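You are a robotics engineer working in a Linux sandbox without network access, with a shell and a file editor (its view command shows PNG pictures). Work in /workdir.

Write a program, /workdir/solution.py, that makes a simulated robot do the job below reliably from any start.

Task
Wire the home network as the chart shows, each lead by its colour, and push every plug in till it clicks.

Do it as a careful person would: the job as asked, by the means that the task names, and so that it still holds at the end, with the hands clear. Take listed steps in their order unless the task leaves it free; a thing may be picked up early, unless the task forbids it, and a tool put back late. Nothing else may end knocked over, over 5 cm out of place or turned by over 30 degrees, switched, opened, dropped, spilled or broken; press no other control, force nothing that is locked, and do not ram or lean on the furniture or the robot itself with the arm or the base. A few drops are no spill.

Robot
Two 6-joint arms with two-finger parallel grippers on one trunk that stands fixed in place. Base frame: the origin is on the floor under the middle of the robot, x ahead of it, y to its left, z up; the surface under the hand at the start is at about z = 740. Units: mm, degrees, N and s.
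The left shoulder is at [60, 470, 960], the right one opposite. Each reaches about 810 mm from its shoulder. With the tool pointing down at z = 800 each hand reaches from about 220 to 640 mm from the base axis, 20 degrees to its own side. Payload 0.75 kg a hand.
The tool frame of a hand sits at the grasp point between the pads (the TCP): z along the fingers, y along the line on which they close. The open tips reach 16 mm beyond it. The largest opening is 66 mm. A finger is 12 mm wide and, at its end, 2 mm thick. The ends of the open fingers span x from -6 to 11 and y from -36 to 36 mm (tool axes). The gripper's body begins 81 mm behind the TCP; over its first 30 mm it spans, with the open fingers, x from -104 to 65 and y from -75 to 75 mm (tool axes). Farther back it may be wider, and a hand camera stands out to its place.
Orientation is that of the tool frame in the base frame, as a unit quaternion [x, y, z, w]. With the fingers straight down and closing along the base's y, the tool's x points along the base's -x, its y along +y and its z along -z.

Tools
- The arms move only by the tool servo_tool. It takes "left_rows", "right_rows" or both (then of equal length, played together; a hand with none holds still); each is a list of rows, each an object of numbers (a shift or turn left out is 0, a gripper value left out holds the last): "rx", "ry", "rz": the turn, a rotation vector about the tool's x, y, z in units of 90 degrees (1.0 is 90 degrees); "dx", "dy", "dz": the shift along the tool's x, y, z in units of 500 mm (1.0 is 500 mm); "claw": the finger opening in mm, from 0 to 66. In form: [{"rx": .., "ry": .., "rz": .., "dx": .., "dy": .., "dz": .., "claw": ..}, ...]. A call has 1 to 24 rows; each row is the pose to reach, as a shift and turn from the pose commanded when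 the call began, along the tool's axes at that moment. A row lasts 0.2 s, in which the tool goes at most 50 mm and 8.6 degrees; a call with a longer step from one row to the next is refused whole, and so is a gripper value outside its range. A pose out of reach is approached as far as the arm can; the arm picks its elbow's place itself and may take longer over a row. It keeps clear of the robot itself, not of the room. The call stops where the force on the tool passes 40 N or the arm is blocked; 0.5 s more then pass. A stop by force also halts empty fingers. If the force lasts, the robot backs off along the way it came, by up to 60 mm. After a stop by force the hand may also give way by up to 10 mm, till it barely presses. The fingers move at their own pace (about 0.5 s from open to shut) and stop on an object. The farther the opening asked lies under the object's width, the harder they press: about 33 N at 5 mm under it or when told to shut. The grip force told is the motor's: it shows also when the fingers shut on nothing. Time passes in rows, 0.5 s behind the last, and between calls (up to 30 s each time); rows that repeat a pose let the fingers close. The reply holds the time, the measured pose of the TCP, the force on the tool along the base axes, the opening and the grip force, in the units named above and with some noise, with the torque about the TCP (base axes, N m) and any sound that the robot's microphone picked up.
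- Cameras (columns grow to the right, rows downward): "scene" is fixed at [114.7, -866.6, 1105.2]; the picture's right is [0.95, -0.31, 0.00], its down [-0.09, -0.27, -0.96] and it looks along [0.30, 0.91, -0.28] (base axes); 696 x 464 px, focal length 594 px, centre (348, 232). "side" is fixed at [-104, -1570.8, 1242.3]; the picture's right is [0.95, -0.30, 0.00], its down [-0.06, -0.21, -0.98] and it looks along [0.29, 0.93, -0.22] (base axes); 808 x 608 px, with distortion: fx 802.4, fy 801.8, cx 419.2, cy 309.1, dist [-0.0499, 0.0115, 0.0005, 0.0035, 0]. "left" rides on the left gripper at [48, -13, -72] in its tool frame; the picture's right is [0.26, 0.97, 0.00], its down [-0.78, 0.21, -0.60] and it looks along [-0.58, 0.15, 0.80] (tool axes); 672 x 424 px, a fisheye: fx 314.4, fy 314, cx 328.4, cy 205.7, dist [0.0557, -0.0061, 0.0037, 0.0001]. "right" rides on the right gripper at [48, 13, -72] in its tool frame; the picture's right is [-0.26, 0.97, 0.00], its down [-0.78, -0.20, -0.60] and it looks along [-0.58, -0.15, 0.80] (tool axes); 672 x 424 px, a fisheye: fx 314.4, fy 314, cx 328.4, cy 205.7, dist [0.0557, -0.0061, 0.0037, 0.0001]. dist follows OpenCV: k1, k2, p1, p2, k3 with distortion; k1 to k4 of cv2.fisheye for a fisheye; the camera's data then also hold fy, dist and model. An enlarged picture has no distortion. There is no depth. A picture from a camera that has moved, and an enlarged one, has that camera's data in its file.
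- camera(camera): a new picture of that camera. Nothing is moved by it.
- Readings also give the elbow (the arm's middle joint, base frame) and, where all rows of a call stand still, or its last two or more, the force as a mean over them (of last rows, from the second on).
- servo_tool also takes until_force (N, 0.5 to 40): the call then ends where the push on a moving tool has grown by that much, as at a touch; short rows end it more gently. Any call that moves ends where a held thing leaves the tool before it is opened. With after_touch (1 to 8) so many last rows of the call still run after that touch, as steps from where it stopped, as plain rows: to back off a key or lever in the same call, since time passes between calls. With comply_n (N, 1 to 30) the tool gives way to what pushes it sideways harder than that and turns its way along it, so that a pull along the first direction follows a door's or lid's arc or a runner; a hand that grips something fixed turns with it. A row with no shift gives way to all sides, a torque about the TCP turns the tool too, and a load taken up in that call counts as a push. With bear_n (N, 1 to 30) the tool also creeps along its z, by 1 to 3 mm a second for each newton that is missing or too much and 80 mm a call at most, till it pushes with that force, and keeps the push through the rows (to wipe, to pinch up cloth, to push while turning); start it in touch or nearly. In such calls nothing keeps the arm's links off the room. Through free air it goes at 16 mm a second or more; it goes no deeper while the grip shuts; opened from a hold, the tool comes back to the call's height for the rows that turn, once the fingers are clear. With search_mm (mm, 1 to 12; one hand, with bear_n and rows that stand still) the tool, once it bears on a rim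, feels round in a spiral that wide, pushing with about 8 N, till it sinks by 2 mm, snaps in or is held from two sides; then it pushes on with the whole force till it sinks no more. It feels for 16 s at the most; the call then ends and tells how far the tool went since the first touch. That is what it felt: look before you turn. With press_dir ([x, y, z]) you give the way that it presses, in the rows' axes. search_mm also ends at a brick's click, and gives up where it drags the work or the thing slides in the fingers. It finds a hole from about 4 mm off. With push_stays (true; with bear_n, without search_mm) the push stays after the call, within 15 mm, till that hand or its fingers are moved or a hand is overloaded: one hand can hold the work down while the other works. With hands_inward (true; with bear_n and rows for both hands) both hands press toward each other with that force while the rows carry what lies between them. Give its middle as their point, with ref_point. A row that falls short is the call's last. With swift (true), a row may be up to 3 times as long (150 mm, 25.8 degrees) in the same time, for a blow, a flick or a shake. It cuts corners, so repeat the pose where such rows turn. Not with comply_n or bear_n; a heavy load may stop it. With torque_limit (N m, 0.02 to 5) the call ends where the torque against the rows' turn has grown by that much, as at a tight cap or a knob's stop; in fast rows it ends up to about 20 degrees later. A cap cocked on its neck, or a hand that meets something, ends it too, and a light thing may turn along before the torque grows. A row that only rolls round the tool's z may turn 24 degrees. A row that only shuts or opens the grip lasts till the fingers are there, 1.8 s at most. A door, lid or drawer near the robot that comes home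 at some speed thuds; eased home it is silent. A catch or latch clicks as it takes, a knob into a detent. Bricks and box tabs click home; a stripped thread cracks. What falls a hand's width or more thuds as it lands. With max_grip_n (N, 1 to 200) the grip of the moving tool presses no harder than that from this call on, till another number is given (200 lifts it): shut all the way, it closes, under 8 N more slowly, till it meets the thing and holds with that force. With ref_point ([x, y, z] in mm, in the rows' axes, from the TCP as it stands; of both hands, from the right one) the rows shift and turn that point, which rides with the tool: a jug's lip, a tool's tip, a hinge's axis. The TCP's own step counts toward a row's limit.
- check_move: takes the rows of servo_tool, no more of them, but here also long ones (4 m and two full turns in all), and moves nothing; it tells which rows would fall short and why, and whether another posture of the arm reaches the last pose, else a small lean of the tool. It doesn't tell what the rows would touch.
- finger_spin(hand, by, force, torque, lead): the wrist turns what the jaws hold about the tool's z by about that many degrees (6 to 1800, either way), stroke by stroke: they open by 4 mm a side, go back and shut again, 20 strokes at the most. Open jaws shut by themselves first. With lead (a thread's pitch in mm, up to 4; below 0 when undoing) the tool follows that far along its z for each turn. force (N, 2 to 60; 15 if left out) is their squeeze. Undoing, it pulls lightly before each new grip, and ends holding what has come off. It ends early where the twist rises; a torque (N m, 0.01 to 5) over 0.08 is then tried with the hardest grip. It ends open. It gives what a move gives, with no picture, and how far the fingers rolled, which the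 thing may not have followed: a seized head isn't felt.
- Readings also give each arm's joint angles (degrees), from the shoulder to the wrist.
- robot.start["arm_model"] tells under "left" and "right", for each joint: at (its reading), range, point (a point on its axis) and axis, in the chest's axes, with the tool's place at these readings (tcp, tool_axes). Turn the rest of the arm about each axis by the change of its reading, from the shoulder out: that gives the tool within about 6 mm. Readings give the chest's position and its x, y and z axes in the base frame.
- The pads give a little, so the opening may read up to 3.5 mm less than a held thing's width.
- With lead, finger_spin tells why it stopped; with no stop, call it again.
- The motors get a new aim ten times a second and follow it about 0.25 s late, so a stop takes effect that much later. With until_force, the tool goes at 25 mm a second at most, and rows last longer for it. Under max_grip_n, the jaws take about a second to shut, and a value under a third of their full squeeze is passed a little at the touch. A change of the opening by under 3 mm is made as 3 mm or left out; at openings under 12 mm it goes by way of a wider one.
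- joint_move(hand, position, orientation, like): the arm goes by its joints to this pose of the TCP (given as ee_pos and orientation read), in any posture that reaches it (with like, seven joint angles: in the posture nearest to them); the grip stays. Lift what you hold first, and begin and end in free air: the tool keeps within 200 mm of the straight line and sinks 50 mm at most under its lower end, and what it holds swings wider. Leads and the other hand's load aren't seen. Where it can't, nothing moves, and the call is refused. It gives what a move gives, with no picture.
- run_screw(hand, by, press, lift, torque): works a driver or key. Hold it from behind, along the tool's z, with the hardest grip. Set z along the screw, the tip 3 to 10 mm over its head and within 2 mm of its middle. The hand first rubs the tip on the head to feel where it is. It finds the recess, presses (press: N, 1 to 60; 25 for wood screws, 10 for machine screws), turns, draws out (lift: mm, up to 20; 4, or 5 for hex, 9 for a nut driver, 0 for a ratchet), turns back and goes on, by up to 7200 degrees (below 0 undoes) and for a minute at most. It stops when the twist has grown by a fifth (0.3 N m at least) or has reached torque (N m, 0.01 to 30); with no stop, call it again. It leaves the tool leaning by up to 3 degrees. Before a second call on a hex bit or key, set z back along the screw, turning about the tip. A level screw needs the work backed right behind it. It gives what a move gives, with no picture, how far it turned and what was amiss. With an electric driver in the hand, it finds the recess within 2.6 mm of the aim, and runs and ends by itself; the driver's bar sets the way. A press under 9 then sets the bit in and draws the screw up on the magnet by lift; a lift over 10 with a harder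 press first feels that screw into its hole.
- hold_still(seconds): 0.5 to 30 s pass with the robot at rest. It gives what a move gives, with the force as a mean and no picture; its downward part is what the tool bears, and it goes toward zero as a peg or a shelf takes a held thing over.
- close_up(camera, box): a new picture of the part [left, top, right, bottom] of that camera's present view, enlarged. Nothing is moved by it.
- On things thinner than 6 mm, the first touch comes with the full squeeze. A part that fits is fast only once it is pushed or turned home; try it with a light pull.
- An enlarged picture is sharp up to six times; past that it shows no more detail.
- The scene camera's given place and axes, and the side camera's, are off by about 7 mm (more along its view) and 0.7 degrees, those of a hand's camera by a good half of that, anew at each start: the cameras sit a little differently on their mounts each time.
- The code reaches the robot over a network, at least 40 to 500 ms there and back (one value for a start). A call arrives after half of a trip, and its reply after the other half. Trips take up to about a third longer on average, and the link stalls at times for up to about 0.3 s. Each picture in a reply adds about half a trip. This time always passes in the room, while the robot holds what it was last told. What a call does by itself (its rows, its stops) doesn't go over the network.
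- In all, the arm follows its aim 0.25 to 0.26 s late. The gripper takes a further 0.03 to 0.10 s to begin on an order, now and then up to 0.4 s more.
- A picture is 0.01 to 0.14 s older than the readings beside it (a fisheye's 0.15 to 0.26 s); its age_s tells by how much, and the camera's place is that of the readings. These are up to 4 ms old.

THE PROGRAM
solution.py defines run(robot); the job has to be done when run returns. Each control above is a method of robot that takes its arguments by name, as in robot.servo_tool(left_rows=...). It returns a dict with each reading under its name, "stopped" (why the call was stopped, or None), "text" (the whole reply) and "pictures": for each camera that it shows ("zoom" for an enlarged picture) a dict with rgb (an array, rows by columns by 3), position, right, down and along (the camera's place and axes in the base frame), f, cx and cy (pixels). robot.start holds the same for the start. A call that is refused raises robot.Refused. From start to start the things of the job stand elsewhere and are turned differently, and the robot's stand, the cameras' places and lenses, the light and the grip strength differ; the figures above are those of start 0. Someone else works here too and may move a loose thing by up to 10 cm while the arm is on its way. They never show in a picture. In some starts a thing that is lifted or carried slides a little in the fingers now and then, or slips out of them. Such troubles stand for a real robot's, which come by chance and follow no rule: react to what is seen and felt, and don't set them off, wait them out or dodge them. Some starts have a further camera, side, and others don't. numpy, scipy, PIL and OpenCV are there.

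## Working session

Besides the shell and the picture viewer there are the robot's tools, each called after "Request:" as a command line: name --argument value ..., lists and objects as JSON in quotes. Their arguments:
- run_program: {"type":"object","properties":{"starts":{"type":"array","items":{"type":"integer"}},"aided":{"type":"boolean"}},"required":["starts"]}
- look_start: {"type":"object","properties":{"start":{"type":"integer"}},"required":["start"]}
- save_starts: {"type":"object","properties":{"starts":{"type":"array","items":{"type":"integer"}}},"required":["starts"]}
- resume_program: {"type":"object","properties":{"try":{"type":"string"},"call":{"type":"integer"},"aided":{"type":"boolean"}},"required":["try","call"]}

Start 0 reads:
time: 0.0
left_ee_pos: [317.2, 155.0, 1039.7]
left_orientation: [0.002, 1.0, 0.006, -0.005]
left_force: [-0.5, 0.4, 0.9]
left_torque: [-0.03, -0.03, -0.01]
left_finger_gap: 65.9
left_gripper_force: 0.2
left_joint angles: [50.7, 9.8, 0.0, 81.3, 0.1, 89.8, 50.5]
left_elbow: [129.9, 385.0, 1245.1]
right_ee_pos: [333.4, -112.0, 1017.1]
right_orientation: [-0.002, 1.0, -0.005, -0.004]
right_force: [-0.4, -0.5, 0.3]
right_torque: [0.03, 0.02, 0.0]
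right_finger_gap: 65.9
right_gripper_force: 0.1
right_joint angles: [52.6, 18.9, 0.0, 72.6, 0.1, 89.4, 52.3]
right_elbow: [153.0, -348.1, 1224.1]
chest position: [0.0, 0.1, 960.0]
chest axes: [[1.0, -0.0004, 0.0], [0.0004, 1.0, 0.0], [0.0, 0.0, 1.0]]
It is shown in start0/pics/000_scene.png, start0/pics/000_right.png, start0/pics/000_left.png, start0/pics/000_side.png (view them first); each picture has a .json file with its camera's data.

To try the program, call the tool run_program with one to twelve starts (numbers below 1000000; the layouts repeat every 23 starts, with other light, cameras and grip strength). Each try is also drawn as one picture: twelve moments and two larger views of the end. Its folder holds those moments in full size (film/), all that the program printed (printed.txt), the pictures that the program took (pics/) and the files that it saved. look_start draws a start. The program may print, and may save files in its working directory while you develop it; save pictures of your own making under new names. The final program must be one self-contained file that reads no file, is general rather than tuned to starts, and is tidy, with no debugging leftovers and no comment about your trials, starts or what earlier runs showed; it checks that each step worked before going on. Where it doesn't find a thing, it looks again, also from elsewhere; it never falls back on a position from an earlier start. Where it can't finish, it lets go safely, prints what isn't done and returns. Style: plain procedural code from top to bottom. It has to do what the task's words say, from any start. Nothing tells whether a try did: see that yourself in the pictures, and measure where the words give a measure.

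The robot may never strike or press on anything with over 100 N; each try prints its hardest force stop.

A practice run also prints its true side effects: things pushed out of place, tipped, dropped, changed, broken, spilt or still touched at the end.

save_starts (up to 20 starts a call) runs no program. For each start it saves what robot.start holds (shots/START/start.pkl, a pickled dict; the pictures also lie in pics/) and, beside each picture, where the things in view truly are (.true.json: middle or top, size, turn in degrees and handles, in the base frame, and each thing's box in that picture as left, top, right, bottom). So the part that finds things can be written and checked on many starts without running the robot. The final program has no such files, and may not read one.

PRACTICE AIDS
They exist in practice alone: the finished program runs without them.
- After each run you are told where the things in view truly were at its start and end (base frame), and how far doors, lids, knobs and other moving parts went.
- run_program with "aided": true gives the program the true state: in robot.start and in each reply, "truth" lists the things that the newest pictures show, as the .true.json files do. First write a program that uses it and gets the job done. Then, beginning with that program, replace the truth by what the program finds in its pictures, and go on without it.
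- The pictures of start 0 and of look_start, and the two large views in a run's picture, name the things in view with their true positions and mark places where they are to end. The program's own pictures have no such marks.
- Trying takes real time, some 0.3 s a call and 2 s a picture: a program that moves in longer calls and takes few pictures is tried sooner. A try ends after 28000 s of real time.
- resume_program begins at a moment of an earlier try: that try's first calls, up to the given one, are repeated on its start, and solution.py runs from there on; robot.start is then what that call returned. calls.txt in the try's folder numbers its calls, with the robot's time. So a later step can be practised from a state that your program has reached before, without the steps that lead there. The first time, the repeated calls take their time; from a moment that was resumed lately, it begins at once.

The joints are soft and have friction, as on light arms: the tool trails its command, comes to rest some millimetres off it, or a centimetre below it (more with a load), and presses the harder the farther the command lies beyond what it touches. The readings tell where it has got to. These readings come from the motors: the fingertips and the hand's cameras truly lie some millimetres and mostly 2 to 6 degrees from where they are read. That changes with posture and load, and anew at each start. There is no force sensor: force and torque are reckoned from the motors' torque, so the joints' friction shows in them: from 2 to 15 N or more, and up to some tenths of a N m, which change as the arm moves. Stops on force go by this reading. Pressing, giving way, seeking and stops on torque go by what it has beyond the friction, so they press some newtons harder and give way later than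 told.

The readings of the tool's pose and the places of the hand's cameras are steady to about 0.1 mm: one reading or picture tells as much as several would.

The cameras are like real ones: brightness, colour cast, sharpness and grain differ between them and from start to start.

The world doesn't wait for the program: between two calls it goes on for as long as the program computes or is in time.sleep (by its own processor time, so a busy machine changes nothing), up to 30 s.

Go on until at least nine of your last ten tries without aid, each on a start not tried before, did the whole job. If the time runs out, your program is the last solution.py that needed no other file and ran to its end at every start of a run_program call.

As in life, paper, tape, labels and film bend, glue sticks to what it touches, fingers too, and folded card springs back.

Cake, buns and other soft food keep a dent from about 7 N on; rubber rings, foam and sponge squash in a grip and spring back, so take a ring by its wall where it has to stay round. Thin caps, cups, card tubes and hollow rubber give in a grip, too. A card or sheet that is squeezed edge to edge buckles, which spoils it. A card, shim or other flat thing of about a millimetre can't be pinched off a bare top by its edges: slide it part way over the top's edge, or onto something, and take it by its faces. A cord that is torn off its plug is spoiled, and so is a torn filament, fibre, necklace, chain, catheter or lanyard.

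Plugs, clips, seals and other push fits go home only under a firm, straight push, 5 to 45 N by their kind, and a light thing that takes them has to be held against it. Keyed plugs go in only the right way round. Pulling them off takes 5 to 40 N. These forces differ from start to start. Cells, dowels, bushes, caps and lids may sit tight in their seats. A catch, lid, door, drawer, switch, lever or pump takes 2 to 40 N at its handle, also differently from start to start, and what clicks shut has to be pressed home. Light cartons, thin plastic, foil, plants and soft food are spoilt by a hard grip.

```bash
cd /workdir; ls -laR . | head -50; cat start0/pics/*.json; nproc; free -g; python3 -c "import cv2, scipy, numpy; print(cv2.__version__, scipy.__version__, numpy.__version__)"
```

```text
.:
total 16
drwxr-xr-x  4 agent agent 4096 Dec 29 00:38 .
drwxr-xr-x 22 root  root  4096 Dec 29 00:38 ..
drwxr-xr-x  2 agent agent 4096 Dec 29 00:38 pics
drwxr-xr-x  3 agent agent 4096 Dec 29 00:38 start0

./pics:
total 8
drwxr-xr-x 2 agent agent 4096 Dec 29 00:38 .
drwxr-xr-x 4 agent agent 4096 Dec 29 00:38 ..

./start0:
total 12
drwxr-xr-x 3 agent agent 4096 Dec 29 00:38 .
drwxr-xr-x 4 agent agent 4096 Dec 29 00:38 ..
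drwxr-xr-x 2 agent agent 4096 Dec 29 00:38 pics

./start0/pics:
total 1932
drwxr-xr-x 2 agent agent   4096 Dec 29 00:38 .
drwxr-xr-x 3 agent agent   4096 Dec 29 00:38 ..
-rw-r--r-- 1 agent agent    272 Jan  1  1970 000_left.json
-rw-r--r-- 1 agent agent 462190 Jan  1  1970 000_left.png
-rw-r--r-- 1 agent agent    274 Jan  1  1970 000_right.json
-rw-r--r-- 1 agent agent 389817 Jan  1  1970 000_right.png
-rw-r--r-- 1 agent agent    195 Jan  1  1970 000_scene.json
-rw-r--r-- 1 agent agent 468983 Jan  1  1970 000_scene.png
-rw-r--r-- 1 agent agent    276 Jan  1  1970 000_side.json
-rw-r--r-- 1 agent agent 624081 Jan  1  1970 000_side.png
{"position": [269.9, 141.8, 1112.0], "right": [-0.2515, 0.9678, 0.0136], "down": [0.7832, 0.1952, 0.5903], "along": [0.5686, 0.1591, -0.8071], "f": 314.4, "cx": 328.4, "cy": 205.7, "fy": 314.0, "dist": [0.0557, -0.0061, 0.0037, 0.0001], "model": "fisheye", "age_s": 0.228}{"position": [286.9, -98.9, 1089.3], "right": [0.2527, 0.9675, -0.0134], "down": [0.7822, -0.1961, 0.5914], "along": [0.5695, -0.1599, -0.8063], "f": 314.4, "cx": 328.4, "cy": 205.7, "fy": 314.0, "dist": [0.0557, -0.0061, 0.0037, 0.0001], "model": "fisheye", "age_s": 0.209}{"position": [114.7, -866.6, 1105.2], "right": [0.9498, -0.3127, 0.0], "down": [-0.0875, -0.2659, -0.96], "along": [0.3002, 0.9119, -0.2799], "f": 593.6, "cx": 348.0, "cy": 232.0, "age_s": 0.072}{"position": [-104.0, -1570.8, 1242.3], "right": [0.955, -0.2966, 0.0], "down": [-0.0644, -0.2074, -0.9761], "along": [0.2895, 0.9322, -0.2171], "f": 802.4, "cx": 419.2, "cy": 309.1, "fy": 801.8, "dist": [-0.0499, 0.0115, 0.0005, 0.0035, 0], "model": "radial", "age_s": 0.097}2
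               total        used        free      shared  buff/cache   available
Mem:               3           0           3           0           0           3
Swap:              0           0           0
4.12.0 1.16.1 2.3.5
```

View /workdir/start0/pics/000_scene.png

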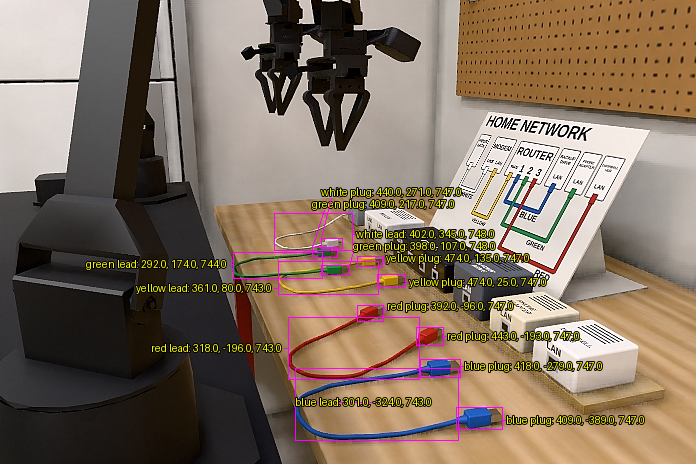

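View /workdir/start0/pics/000_right.png

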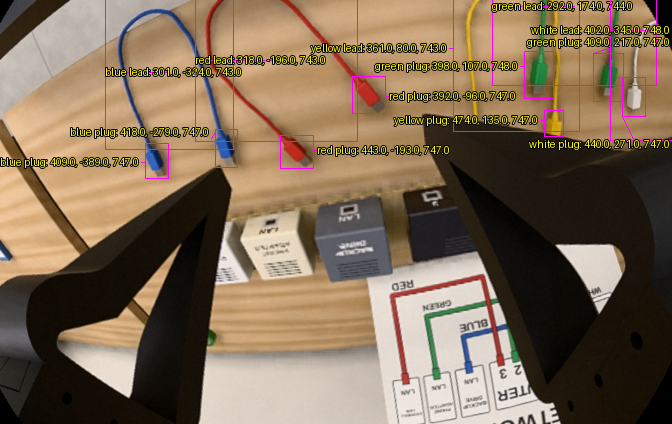

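View /workdir/start0/pics/000_left.png

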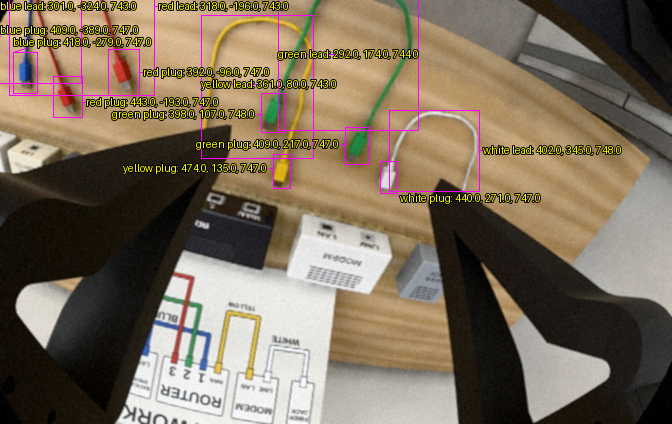

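View /workdir/start0/pics/000_side.png

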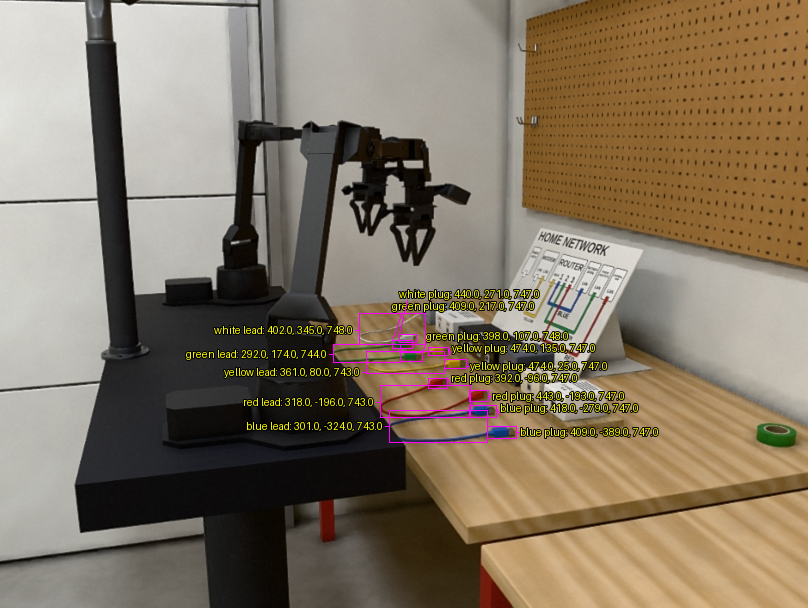

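Request:
save_starts --starts '[0,1,2,3,4,5,6,7,8,9,10,11,12,13,14,15,16,17,18,19]'

```text
shots/0: start.pkl, pics/000_scene.true.json, pics/000_right.true.json, pics/000_left.true.json, pics/000_side.true.json
shots/1: start.pkl, pics/000_scene.true.json, pics/000_right.true.json, pics/000_left.true.json, pics/000_side.true.json
shots/2: start.pkl, pics/000_scene.true.json, pics/000_right.true.json, pics/000_left.true.json, pics/000_side.true.json
shots/3: start.pkl, pics/000_scene.true.json, pics/000_right.true.json, pics/000_left.true.json, pics/000_side.true.json
shots/4: start.pkl, pics/000_scene.true.json, pics/000_right.true.json, pics/000_left.true.json, pics/000_side.true.json
shots/5: start.pkl, pics/000_scene.true.json, pics/000_right.true.json, pics/000_left.true.json, pics/000_side.true.json
shots/6: start.pkl, pics/000_scene.true.json, pics/000_right.true.json, pics/000_left.true.json, pics/000_side.true.json
shots/7: start.pkl, pics/000_scene.true.json, pics/000_right.true.json, pics/000_left.true.json, pics/000_side.true.json
shots/8: start.pkl, pics/000_scene.true.json, pics/000_right.true.json, pics/000_left.true.json, pics/000_side.true.json
shots/9: start.pkl, pics/000_scene.true.json, pics/000_right.true.json, pics/000_left.true.json, pics/000_side.true.json
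shots/10: start.pkl, pics/000_scene.true.json, pics/000_right.true.json, pics/000_left.true.json, pics/000_side.true.json
shots/11: start.pkl, pics/000_scene.true.json, pics/000_right.true.json, pics/000_left.true.json, pics/000_side.true.json
shots/12: start.pkl, pics/000_scene.true.json, pics/000_right.true.json, pics/000_left.true.json, pics/000_side.true.json
shots/13: start.pkl, pics/000_scene.true.json, pics/000_right.true.json, pics/000_left.true.json, pics/000_side.true.json
shots/14: start.pkl, pics/000_scene.true.json, pics/000_right.true.json, pics/000_left.true.json, pics/000_side.true.json
shots/15: start.pkl, pics/000_scene.true.json, pics/000_right.true.json, pics/000_left.true.json, pics/000_side.true.json
shots/16: start.pkl, pics/000_scene.true.json, pics/000_right.true.json, pics/000_left.true.json, pics/000_side.true.json
shots/17: start.pkl, pics/000_scene.true.json, pics/000_right.true.json, pics/000_left.true.json, pics/000_side.true.json
shots/18: start.pkl, pics/000_scene.true.json, pics/000_right.true.json, pics/000_left.true.json, pics/000_side.true.json
shots/19: start.pkl, pics/000_scene.true.json, pics/000_right.true.json, pics/000_left.true.json, pics/000_side.true.json
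```

```bash
cd /workdir; ls shots/0 shots/0/pics; cat shots/0/pics/000_scene.true.json; echo; python3 -c "
import pickle, numpy as np
s=pickle.load(open('shots/0/start.pkl','rb'))
for k,v in s.items():
    if k=='pictures':
        for c,p in v.items(): print(c,{a:(b.shape if a=='rgb' else b) for a,b in p.items()})
    else: print(k,':',v)
"
```

```text
shots/0:
pics
start.pkl

shots/0/pics:
000_left.json
000_left.png
000_left.true.json
000_right.json
000_right.png
000_right.true.json
000_scene.json
000_scene.png
000_scene.true.json
000_side.json
000_side.png
000_side.true.json
{"time_s": 0.0, "things": [{"name": "yellow lead", "centre": [361.0, 80.0, 743.0], "corners": [[310.0, 37.0, 742.0], [452.0, 25.0, 747.0], [451.0, 135.0, 747.0], [308.0, 123.0, 742.0]], "top_z": 747.0, "box": [278, 261, 378, 294]}, {"name": "yellow plug", "centre": [474.0, 135.0, 747.0], "size": [15.0, 15.0, 49.0], "yaw": -90.0, "tilt": 90, "foot_top_z": [740.0, 755.0], "box": [357, 256, 382, 266]}, {"name": "yellow plug", "centre": [474.0, 25.0, 747.0], "size": [15.0, 15.0, 49.0], "yaw": -90.0, "tilt": 90, "foot_top_z": [740.0, 755.0], "box": [377, 274, 405, 286]}, {"name": "blue lead", "centre": [301.0, -324.0, 743.0], "corners": [[386.0, -387.0, 747.0], [395.0, -277.0, 747.0], [243.0, -285.0, 742.0], [243.0, -357.0, 742.0]], "top_z": 747.0, "box": [295, 368, 458, 440]}, {"name": "blue plug", "centre": [418.0, -279.0, 747.0], "size": [15.0, 15.0, 49.0], "yaw": -95.0, "tilt": 90, "foot_top_z": [740.0, 755.0], "box": [420, 359, 460, 377]}, {"name": "blue plug", "centre": [409.0, -389.0, 747.0], "size": [15.0, 15.0, 49.0], "yaw": -95.0, "tilt": 90, "foot_top_z": [740.0, 755.0], "box": [456, 407, 502, 429]}, {"name": "green lead", "centre": [292.0, 174.0, 744.0], "corners": [[375.0, 109.0, 749.0],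 [387.0, 219.0, 747.0], [242.0, 216.0, 742.0], [239.0, 133.0, 745.0]], "top_z": 749.0, "box": [233, 252, 322, 278]}, {"name": "green plug", "centre": [409.0, 217.0, 747.0], "size": [15.0, 15.0, 49.0], "yaw": -96.0, "tilt": 90, "foot_top_z": [740.0, 755.0], "box": [312, 247, 337, 257]}, {"name": "green plug", "centre": [398.0, 107.0, 748.0], "size": [15.0, 15.0, 49.0], "yaw": -96.0, "tilt": 88, "foot_top_z": [739.0, 756.0], "box": [321, 265, 349, 275]}, {"name": "red lead", "centre": [318.0, -196.0, 743.0], "corners": [[292.0, -252.0, 742.0], [423.0, -204.0, 747.0], [372.0, -106.0, 747.0], [252.0, -182.0, 742.0]], "top_z": 747.0, "box": [288, 317, 419, 379]}, {"name": "red plug", "centre": [392.0, -96.0, 747.0], "size": [15.0, 15.0, 49.0], "yaw": -63.0, "tilt": 90, "foot_top_z": [740.0, 755.0], "box": [357, 305, 383, 321]}, {"name": "red plug", "centre": [443.0, -193.0, 747.0], "size": [15.0, 15.0, 49.0], "yaw": -63.0, "tilt": 90, "foot_top_z": [740.0, 755.0], "box": [416, 327, 443, 345]}, {"name": "white lead", "centre": [402.0, 345.0, 748.0], "corners": [[350.0, 278.0, 742.0], [527.0, 395.0, 773.0], [527.0, 395.0, 773.0], [340.0, 354.0, 742.0]], "top_z": 775.0, "box": [274, 213, 352, 250]}, {"name": "white plug", "centre": [440.0, 271.0, 747.0], "size": [15.0, 15.0, 46.0], "yaw": -82.0, "tilt": 90, "foot_top_z": [740.0, 755.0], "box": [321, 238, 342, 248]}]}
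stopped : None
text : time: 0.0
left_ee_pos: [317.2, 155.0, 1039.7]
left_orientation: [0.002, 1.0, 0.006, -0.005]
left_force: [-0.5, 0.4, 0.9]
left_torque: [-0.03, -0.03, -0.01]
left_finger_gap: 65.9
left_gripper_force: 0.2
left_joint angles: [50.7, 9.8, 0.0, 81.3, 0.1, 89.8, 50.5]
left_elbow: [129.9, 385.0, 1245.1]
right_ee_pos: [333.4, -112.0, 1017.1]
right_orientation: [-0.002, 1.0, -0.005, -0.004]
right_force: [-0.4, -0.5, 0.3]
right_torque: [0.03, 0.02, 0.0]
right_finger_gap: 65.9
right_gripper_force: 0.1
right_joint angles: [52.6, 18.9, 0.0, 72.6, 0.1, 89.4, 52.3]
right_elbow: [153.0, -348.1, 1224.1]
chest position: [0.0, 0.1, 960.0]
chest axes: [[1.0, -0.0004, 0.0], [0.0004, 1.0, 0.0], [0.0, 0.0, 1.0]]
time : 0.0
left_ee_pos : [317.2, 155.0, 1039.7]
left_orientation : [0.002, 1.0, 0.006, -0.005]
left_force : [-0.5, 0.4, 0.9]
left_torque : [-0.03, -0.03, -0.01]
left_finger_gap : 65.9
left_gripper_force : 0.2
left_joint angles : [50.7, 9.8, 0.0, 81.3, 0.1, 89.8, 50.5]
left_elbow : [129.9, 385.0, 1245.1]
right_ee_pos : [333.4, -112.0, 1017.1]
right_orientation : [-0.002, 1.0, -0.005, -0.004]
right_force : [-0.4, -0.5, 0.3]
right_torque : [0.03, 0.02, 0.0]
right_finger_gap : 65.9
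right_gripper_force : 0.1
right_joint angles : [52.6, 18.9, 0.0, 72.6, 0.1, 89.4, 52.3]
right_elbow : [153.0, -348.1, 1224.1]
chest position : [0.0, 0.1, 960.0]
chest axes : [[1.0, -0.0004, 0.0], [0.0004, 1.0, 0.0], [0.0, 0.0, 1.0]]
scene {'position': array([ 114.7, -866.6, 1105.2]), 'right': array([ 0.9498, -0.3127,  0.    ]), 'down': array([-0.0875, -0.2659, -0.96  ]), 'along': array([ 0.3002,  0.9119, -0.2799]), 'f': 593.6, 'cx': 348.0, 'cy': 232.0, 'age_s': 0.072, 'rgb': (464, 696, 3)}
right {'position': array([ 286.9,  -98.9, 1089.3]), 'right': array([ 0.2527,  0.9675, -0.0134]), 'down': array([ 0.7822, -0.1961,  0.5914]), 'along': array([ 0.5695, -0.1599, -0.8063]), 'f': 314.4, 'cx': 328.4, 'cy': 205.7, 'fy': 314.0, 'dist': array([ 0.0557, -0.0061,  0.0037,  0.0001]), 'model': 'fisheye', 'age_s': 0.209, 'rgb': (424, 672, 3)}
left {'position': array([ 269.9,  141.8, 1112. ]), 'right': array([-0.2515,  0.9678,  0.0136]), 'down': array([0.7832, 0.1952, 0.5903]), 'along': array([ 0.5686,  0.1591, -0.8071]), 'f': 314.4, 'cx': 328.4, 'cy': 205.7, 'fy': 314.0, 'dist': array([ 0.0557, -0.0061,  0.0037,  0.0001]), 'model': 'fisheye', 'age_s': 0.228, 'rgb': (424, 672, 3)}
side {'position': array([ -104. , -1570.8,  1242.3]), 'right': array([ 0.955 , -0.2966,  0.    ]), 'down': array([-0.0644, -0.2074, -0.9761]), 'along': array([ 0.2895,  0.9322, -0.2171]), 'f': 802.4, 'cx': 419.2, 'cy': 309.1, 'fy': 801.8, 'dist': array([-0.0499,  0.0115,  0.0005,  0.0035,  0.    ]), 'model': 'radial', 'age_s': 0.097, 'rgb': (608, 808, 3)}
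arm_model : {'left': {'at': [50.72, 9.82, 0.0, 81.33, 0.1, 89.79, 50.49], 'range': [[-175.0, 175.0], [-104.0, 70.0], [0.0, 0.0], [2.0, 178.0], [-175.0, 175.0], [-105.0, 126.0], [-175.0, 175.0]], 'point': [[60.0, 470.0, -48.0], [60.0, 470.0, 0.0], [60.0, 470.0, 0.0], [129.5, 385.0, 285.4], [256.1, 230.2, 281.4], [319.4, 152.8, 279.4], [318.2, 154.0, 174.7]], 'axis': [[0.0, 0.0, -1.0], [0.7741, 0.6331, 0.0], [0.0, 0.0, 0.0], [0.7741, 0.6331, 0.0], [-0.633, 0.7739, 0.02], [0.7741, 0.6331, -0.0017], [0.0117, -0.0116, 0.9999]], 'slides': [False, False, False, False, False, False, False], 'tcp': [317.2, 155.1, 79.7], 'tool_axes': [[-0.9999, 0.0032, 0.0109], [0.0033, 0.9999, 0.0116], [-0.0109, 0.0116, -0.9999]]}, 'right': {'at': [52.61, 18.92, 0.0, 72.58, 0.07, 89.35, 52.31], 'range': [[-175.0, 175.0], [-104.0, 70.0], [0.0, 0.0], [2.0, 178.0], [-175.0, 175.0], [-105.0, 126.0], [-175.0, 175.0]], 'point': [[60.0, -470.0, -48.1], [60.0, -470.0, 0.0], [60.0, -470.0, 0.0], [153.3, -348.0, 264.5], [274.7, -189.1, 259.2], [335.4, -109.7, 256.6], [334.3, -110.8, 151.9]], 'axis': [[0.0, 0.0, 1.0], [-0.7945, 0.6072, 0.0], [0.0, 0.0, 0.0], [-0.7945, 0.6072, 0.0], [0.607, 0.7943, -0.0262], [-0.7945, 0.6072, 0.0013], [-0.0101, -0.0111, -0.9999]], 'slides': [False, False, False, False, False, False, False], 'tcp': [333.4, -111.9, 56.9], 'tool_axes': [[-0.9999, -0.0045, 0.0093], [-0.0046, 0.9999, -0.011], [-0.0093, -0.011, -0.9999]]}}
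```

Request:
save_starts --starts '[20,21,22,23,24,25,26,27,28,29,30,31,32,33,34,35,36,37,38,39]'

```text
shots/20: start.pkl, pics/000_scene.true.json, pics/000_right.true.json, pics/000_left.true.json, pics/000_side.true.json
shots/21: start.pkl, pics/000_scene.true.json, pics/000_right.true.json, pics/000_left.true.json, pics/000_side.true.json
shots/22: start.pkl, pics/000_scene.true.json, pics/000_right.true.json, pics/000_left.true.json, pics/000_side.true.json
shots/23: start.pkl, pics/000_scene.true.json, pics/000_right.true.json, pics/000_left.true.json, pics/000_side.true.json
shots/24: start.pkl, pics/000_scene.true.json, pics/000_right.true.json, pics/000_left.true.json, pics/000_side.true.json
shots/25: start.pkl, pics/000_scene.true.json, pics/000_right.true.json, pics/000_left.true.json, pics/000_side.true.json
shots/26: start.pkl, pics/000_scene.true.json, pics/000_right.true.json, pics/000_left.true.json, pics/000_side.true.json
shots/27: start.pkl, pics/000_scene.true.json, pics/000_right.true.json, pics/000_left.true.json, pics/000_side.true.json
shots/28: start.pkl, pics/000_scene.true.json, pics/000_right.true.json, pics/000_left.true.json, pics/000_side.true.json
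shots/29: start.pkl, pics/000_scene.true.json, pics/000_right.true.json, pics/000_left.true.json, pics/000_side.true.json
shots/30: start.pkl, pics/000_scene.true.json, pics/000_right.true.json, pics/000_left.true.json, pics/000_side.true.json
shots/31: start.pkl, pics/000_scene.true.json, pics/000_right.true.json, pics/000_left.true.json, pics/000_side.true.json
shots/32: start.pkl, pics/000_scene.true.json, pics/000_right.true.json, pics/000_left.true.json, pics/000_side.true.json
shots/33: start.pkl, pics/000_scene.true.json, pics/000_right.true.json, pics/000_left.true.json, pics/000_side.true.json
shots/34: start.pkl, pics/000_scene.true.json, pics/000_right.true.json, pics/000_left.true.json, pics/000_side.true.json
shots/35: start.pkl, pics/000_scene.true.json, pics/000_right.true.json, pics/000_left.true.json, pics/000_side.true.json
shots/36: start.pkl, pics/000_scene.true.json, pics/000_right.true.json, pics/000_left.true.json, pics/000_side.true.json
shots/37: start.pkl, pics/000_scene.true.json, pics/000_right.true.json, pics/000_left.true.json, pics/000_side.true.json
shots/38: start.pkl, pics/000_scene.true.json, pics/000_right.true.json, pics/000_left.true.json, pics/000_side.true.json
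shots/39: start.pkl, pics/000_scene.true.json, pics/000_right.true.json, pics/000_left.true.json, pics/000_side.true.json
```

```bash
cd /workdir; mkdir -p dev viz; cat > dev/mont.py <<'E'
import cv2, numpy as np, sys
def montage(ims, cols, out, labels=None):
    h=max(i.shape[0] for i in ims); w=max(i.shape[1] for i in ims)
    rows=(len(ims)+cols-1)//cols
    M=np.zeros((rows*h,cols*w,3),np.uint8)
    for k,i in enumerate(ims):
        r,c=divmod(k,cols)
        M[r*h:r*h+i.shape[0],c*w:c*w+i.shape[1]]=i
        if labels: cv2.putText(M,str(labels[k]),(c*w+4,r*h+20),0,0.6,(255,0,255),2)
    cv2.imwrite(out,M)
if __name__=='__main__':
    out=sys.argv[1]; cols=int(sys.argv[2])
    fs=sys.argv[3:]
    montage([cv2.imread(f) for f in fs],cols,out,[f.split('/')[-1][:-4] for f in fs])
E
python3 - <<'E'
import sys; sys.path.insert(0,'dev')
from mont import *
import pickle
for b in range(0,24,6):
    ims=[];l=[]
    for s in range(b,b+6):
        st=pickle.load(open(f'shots/{s}/start.pkl','rb'))
        ims.append(st['scene']['rgb'][:,:,::-1] if 'scene' in st else st['pictures']['scene']['rgb'][:,:,::-1]); l.append(s)
    montage(ims,3,f'viz/scene{b}.png',l)
import json
for s in range(40):
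    st=pickle.load(open(f'shots/{s}/start.pkl','rb'))
    print(s,list(st['pictures']),st['left_ee_pos'],st['right_ee_pos'],st['pictures']['scene']['position'],st['pictures']['scene']['f'],st['pictures']['scene']['rgb'].shape, st['pictures']['left']['f'],st['pictures']['left']['rgb'].shape, st['pictures']['left'].get('model'),st['pictures']['right']['f'], st['chest position'])
E
```

```text
0 ['scene', 'right', 'left', 'side'] [317.2, 155.0, 1039.7] [333.4, -112.0, 1017.1] [ 114.7 -866.6 1105.2] 593.6 (464, 696, 3) 314.4 (424, 672, 3) fisheye 314.4 [0.0, 0.1, 960.0]
1 ['scene', 'right', 'left', 'side'] [337.5, 102.1, 1006.9] [259.8, -126.2, 1094.8] [  20.1 -844.3 1168.1] 564.9 (464, 696, 3) 314.4 (424, 672, 3) fisheye 314.4 [-0.0, 0.0, 959.9]
2 ['scene', 'right', 'left', 'side'] [260.7, 124.6, 1083.1] [323.5, -141.6, 1042.1] [ 126.2 -850.9 1081.6] 588.1 (464, 696, 3) 314.4 (424, 672, 3) fisheye 314.4 [-0.1, 0.1, 960.0]
3 ['scene', 'right', 'left', 'side'] [312.4, 164.8, 1098.4] [267.3, -109.8, 1071.3] [ 276.5 -876.3 1080.8] 622.7 (464, 696, 3) 314.4 (424, 672, 3) fisheye 314.4 [0.1, -0.2, 960.1]
4 ['scene', 'right', 'left', 'side'] [269.1, 105.4, 1080.8] [381.4, -168.0, 980.7] [  86.2 -902.2 1102.8] 584.0 (464, 696, 3) 314.4 (424, 672, 3) fisheye 314.4 [0.0, -0.2, 960.1]
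5 ['scene', 'right', 'left', 'side'] [337.9, 101.2, 980.2] [351.5, -225.7, 1014.3] [ 219.3 -908.3 1064.1] 601.0 (464, 696, 3) 314.4 (424, 672, 3) fisheye 314.4 [-0.0, 0.0, 960.2]
6 ['scene', 'right', 'left', 'side'] [426.0, 317.4, 1058.2] [347.3, -57.2, 1016.0] [ 107.6 -801.3 1085.3] 616.9 (464, 696, 3) 314.4 (424, 672, 3) fisheye 314.4 [-0.0, 0.0, 960.0]
7 ['scene', 'right', 'left', 'side'] [310.8, 168.5, 1095.3] [317.9, -153.1, 1040.9] [ 245.8 -861.8 1164.3] 610.9 (464, 696, 3) 314.4 (424, 672, 3) fisheye 314.4 [0.2, -0.1, 959.9]
8 ['scene', 'right', 'left', 'side'] [368.7, 196.0, 1009.6] [279.5, -70.8, 1044.5] [ 155.6 -601.  1494.5] 577.8 (464, 696, 3) 314.4 (424, 672, 3) fisheye 314.4 [-0.1, -0.1, 960.0]
9 ['scene', 'right', 'left', 'side'] [376.2, 179.1, 980.5] [322.4, -143.6, 1034.0] [  63.9 -745.4 1292.3] 598.9 (464, 696, 3) 314.4 (424, 672, 3) fisheye 314.4 [-0.1, 0.0, 959.9]
10 ['scene', 'right', 'left', 'side'] [326.1, 135.2, 1057.2] [322.6, -142.9, 1029.5] [   2.9 -760.9 1201.3] 637.4 (464, 696, 3) 314.4 (424, 672, 3) fisheye 314.4 [-0.1, 0.0, 959.9]
11 ['scene', 'right', 'left', 'side'] [362.3, 268.6, 1032.1] [349.0, -46.7, 979.6] [ 591.   626.1 1697.6] 408.6 (464, 696, 3) 314.4 (424, 672, 3) fisheye 314.4 [-0.1, 0.0, 959.9]
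12 ['scene', 'right', 'left', 'side'] [327.6, 259.9, 1100.7] [348.6, -44.8, 979.6] [ 214.2 -701.5 1379.4] 576.2 (464, 696, 3) 314.4 (424, 672, 3) fisheye 314.4 [0.2, 0.0, 960.1]
13 ['scene', 'right', 'left', 'side'] [319.7, 150.6, 1023.4] [324.6, -137.3, 1017.2] [ 167.7 -867.5 1077.9] 582.4 (464, 696, 3) 314.4 (424, 672, 3) fisheye 314.4 [-0.1, 0.0, 960.0]
14 ['scene', 'right', 'left', 'side'] [310.1, 169.5, 1074.7] [328.5, -129.1, 1054.8] [ 116.8 -849.5 1110.8] 563.3 (464, 696, 3) 314.4 (424, 672, 3) fisheye 314.4 [-0.0, -0.2, 960.0]
15 ['scene', 'right', 'left', 'side'] [264.1, 118.1, 1065.9] [375.5, -179.1, 1002.0] [ 272.6 -847.4 1212.8] 550.0 (464, 696, 3) 314.4 (424, 672, 3) fisheye 314.4 [-0.1, 0.1, 959.9]
16 ['scene', 'right', 'left', 'side'] [348.3, 49.7, 979.4] [351.1, -226.1, 1019.1] [ 129.4 -960.7 1143.6] 569.2 (464, 696, 3) 314.4 (424, 672, 3) fisheye 314.4 [-0.1, -0.1, 959.8]
17 ['scene', 'right', 'left', 'side'] [302.9, 183.2, 1102.2] [332.2, -117.7, 1041.9] [ 305.2 -804.1 1181.3] 591.5 (464, 696, 3) 314.4 (424, 672, 3) fisheye 314.4 [0.2, 0.0, 960.0]
18 ['scene', 'right', 'left', 'side'] [352.6, 223.7, 1002.6] [337.6, -99.6, 980.1] [ 186.8 -832.7 1089.8] 600.9 (464, 696, 3) 314.4 (424, 672, 3) fisheye 314.4 [0.1, -0.0, 959.9]
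19 ['scene', 'right', 'left', 'side'] [313.0, 164.4, 1104.1] [338.0, -99.2, 1043.6] [ -18.  -760.2 1245.7] 526.2 (464, 696, 3) 314.4 (424, 672, 3) fisheye 314.4 [-0.0, 0.2, 959.8]
20 ['scene', 'right', 'left', 'side'] [341.0, 89.0, 1014.5] [325.0, -137.9, 1053.9] [ -36.9 -844.3 1205.7] 580.5 (464, 696, 3) 314.4 (424, 672, 3) fisheye 314.4 [0.0, -0.0, 960.1]
21 ['scene', 'right', 'left', 'side'] [260.4, 125.4, 1094.6] [333.8, -113.5, 980.5] [ 298.8 -915.2 1106.1] 571.2 (464, 696, 3) 314.4 (424, 672, 3) fisheye 314.4 [-0.1, -0.2, 960.2]
22 ['scene', 'right', 'left', 'side'] [377.8, 176.9, 1001.2] [268.1, -107.0, 1064.1] [-303.9 -461.1 1270.5] 637.4 (464, 696, 3) 314.4 (424, 672, 3) fisheye 314.4 [-0.1, 0.1, 960.1]
23 ['scene', 'right', 'left', 'side'] [308.8, 172.2, 1060.4] [320.2, -147.1, 1044.9] [ 416.2 -978.9 1755. ] 637.4 (464, 696, 3) 314.4 (424, 672, 3) fisheye 314.4 [0.1, -0.0, 960.1]
24 ['scene', 'right', 'left', 'side'] [323.7, 141.8, 1004.5] [323.3, -141.7, 1050.3] [   1.9 -845.3 1130.8] 580.2 (464, 696, 3) 314.4 (424, 672, 3) fisheye 314.4 [-0.1, -0.1, 959.9]
25 ['scene', 'right', 'left', 'side'] [312.6, 163.8, 1086.5] [335.1, -108.8, 980.8] [ 164.5 -855.4 1117.6] 571.4 (464, 696, 3) 314.4 (424, 672, 3) fisheye 314.4 [-0.1, -0.0, 960.1]
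26 ['scene', 'right', 'left', 'side'] [376.3, 179.2, 980.8] [375.1, -182.5, 1004.2] [  83.  -774.7 1265.1] 617.6 (464, 696, 3) 314.4 (424, 672, 3) fisheye 314.4 [0.0, -0.1, 960.2]
27 ['scene', 'right', 'left', 'side'] [337.7, 102.2, 1034.2] [363.3, -205.1, 1028.9] [ 123.7 -905.8 1145.5] 625.0 (464, 696, 3) 314.4 (424, 672, 3) fisheye 314.4 [0.1, -0.0, 960.1]
28 ['scene', 'right', 'left', 'side'] [338.8, 99.1, 1045.2] [350.3, -227.9, 1048.1] [ 219.9 -879.  1196.1] 549.8 (464, 696, 3) 314.4 (424, 672, 3) fisheye 314.4 [0.1, -0.1, 960.0]
29 ['scene', 'right', 'left', 'side'] [334.8, 250.6, 1042.3] [334.5, -108.6, 981.2] [ 121.9 -803.6 1098.2] 598.5 (464, 696, 3) 314.4 (424, 672, 3) fisheye 314.4 [-0.3, 0.0, 960.0]
30 ['scene', 'right', 'left', 'side'] [364.6, 202.7, 1012.0] [268.2, -106.9, 1083.8] [  -5.  -740.6 1306.5] 628.4 (464, 696, 3) 314.4 (424, 672, 3) fisheye 314.4 [-0.0, 0.0, 960.1]
31 ['scene', 'right', 'left', 'side'] [359.4, 213.0, 1005.2] [284.7, -44.4, 1067.0] [  88.7 -763.9 1094.6] 637.4 (464, 696, 3) 314.4 (424, 672, 3) fisheye 314.4 [-0.1, -0.1, 960.1]
32 ['scene', 'right', 'left', 'side'] [317.0, 155.5, 1036.1] [339.4, -95.0, 1026.5] [ 200.4 -744.8 1387.7] 573.6 (464, 696, 3) 314.4 (424, 672, 3) fisheye 314.4 [0.0, -0.0, 960.0]
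33 ['scene', 'right', 'left', 'side'] [360.9, 210.0, 1031.8] [267.2, -108.4, 1080.2] [  -6.4 -728.2 1272.9] 589.3 (464, 696, 3) 314.4 (424, 672, 3) fisheye 314.4 [0.0, 0.0, 960.1]
34 ['scene', 'right', 'left', 'side'] [411.5, 369.1, 1064.1] [350.3, -32.3, 978.9] [  74.6 -736.7 1174.3] 559.8 (464, 696, 3) 314.4 (424, 672, 3) fisheye 314.4 [0.0, -0.2, 960.2]
35 ['scene', 'right', 'left', 'side'] [452.2, 367.6, 1023.8] [340.7, -85.3, 980.1] [ 240.7 -758.9 1267.2] 573.8 (464, 696, 3) 314.4 (424, 672, 3) fisheye 314.4 [0.1, 0.0, 960.0]
36 ['scene', 'right', 'left', 'side'] [321.8, 146.6, 1016.2] [317.6, -154.8, 1063.0] [ 269.  -885.7 1097.5] 569.5 (464, 696, 3) 314.4 (424, 672, 3) fisheye 314.4 [0.0, -0.1, 959.9]
37 ['scene', 'right', 'left', 'side'] [309.2, 171.2, 1072.2] [269.4, -103.1, 1066.7] [  32.9 -797.  1185.8] 539.6 (464, 696, 3) 314.4 (424, 672, 3) fisheye 314.4 [0.0, 0.2, 960.1]
38 ['scene', 'right', 'left', 'side'] [310.2, 170.7, 1098.8] [335.5, -107.7, 1046.7] [  13.4 -755.8 1224.8] 589.9 (464, 696, 3) 314.4 (424, 672, 3) fisheye 314.4 [0.1, 0.1, 959.9]
39 ['scene', 'right', 'left', 'side'] [278.0, 79.2, 1070.3] [370.8, -255.2, 1009.8] [ 171.8 -977.  1125.4] 574.2 (464, 696, 3) 314.4 (424, 672, 3) fisheye 314.4 [-0.1, -0.0, 959.9]
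```

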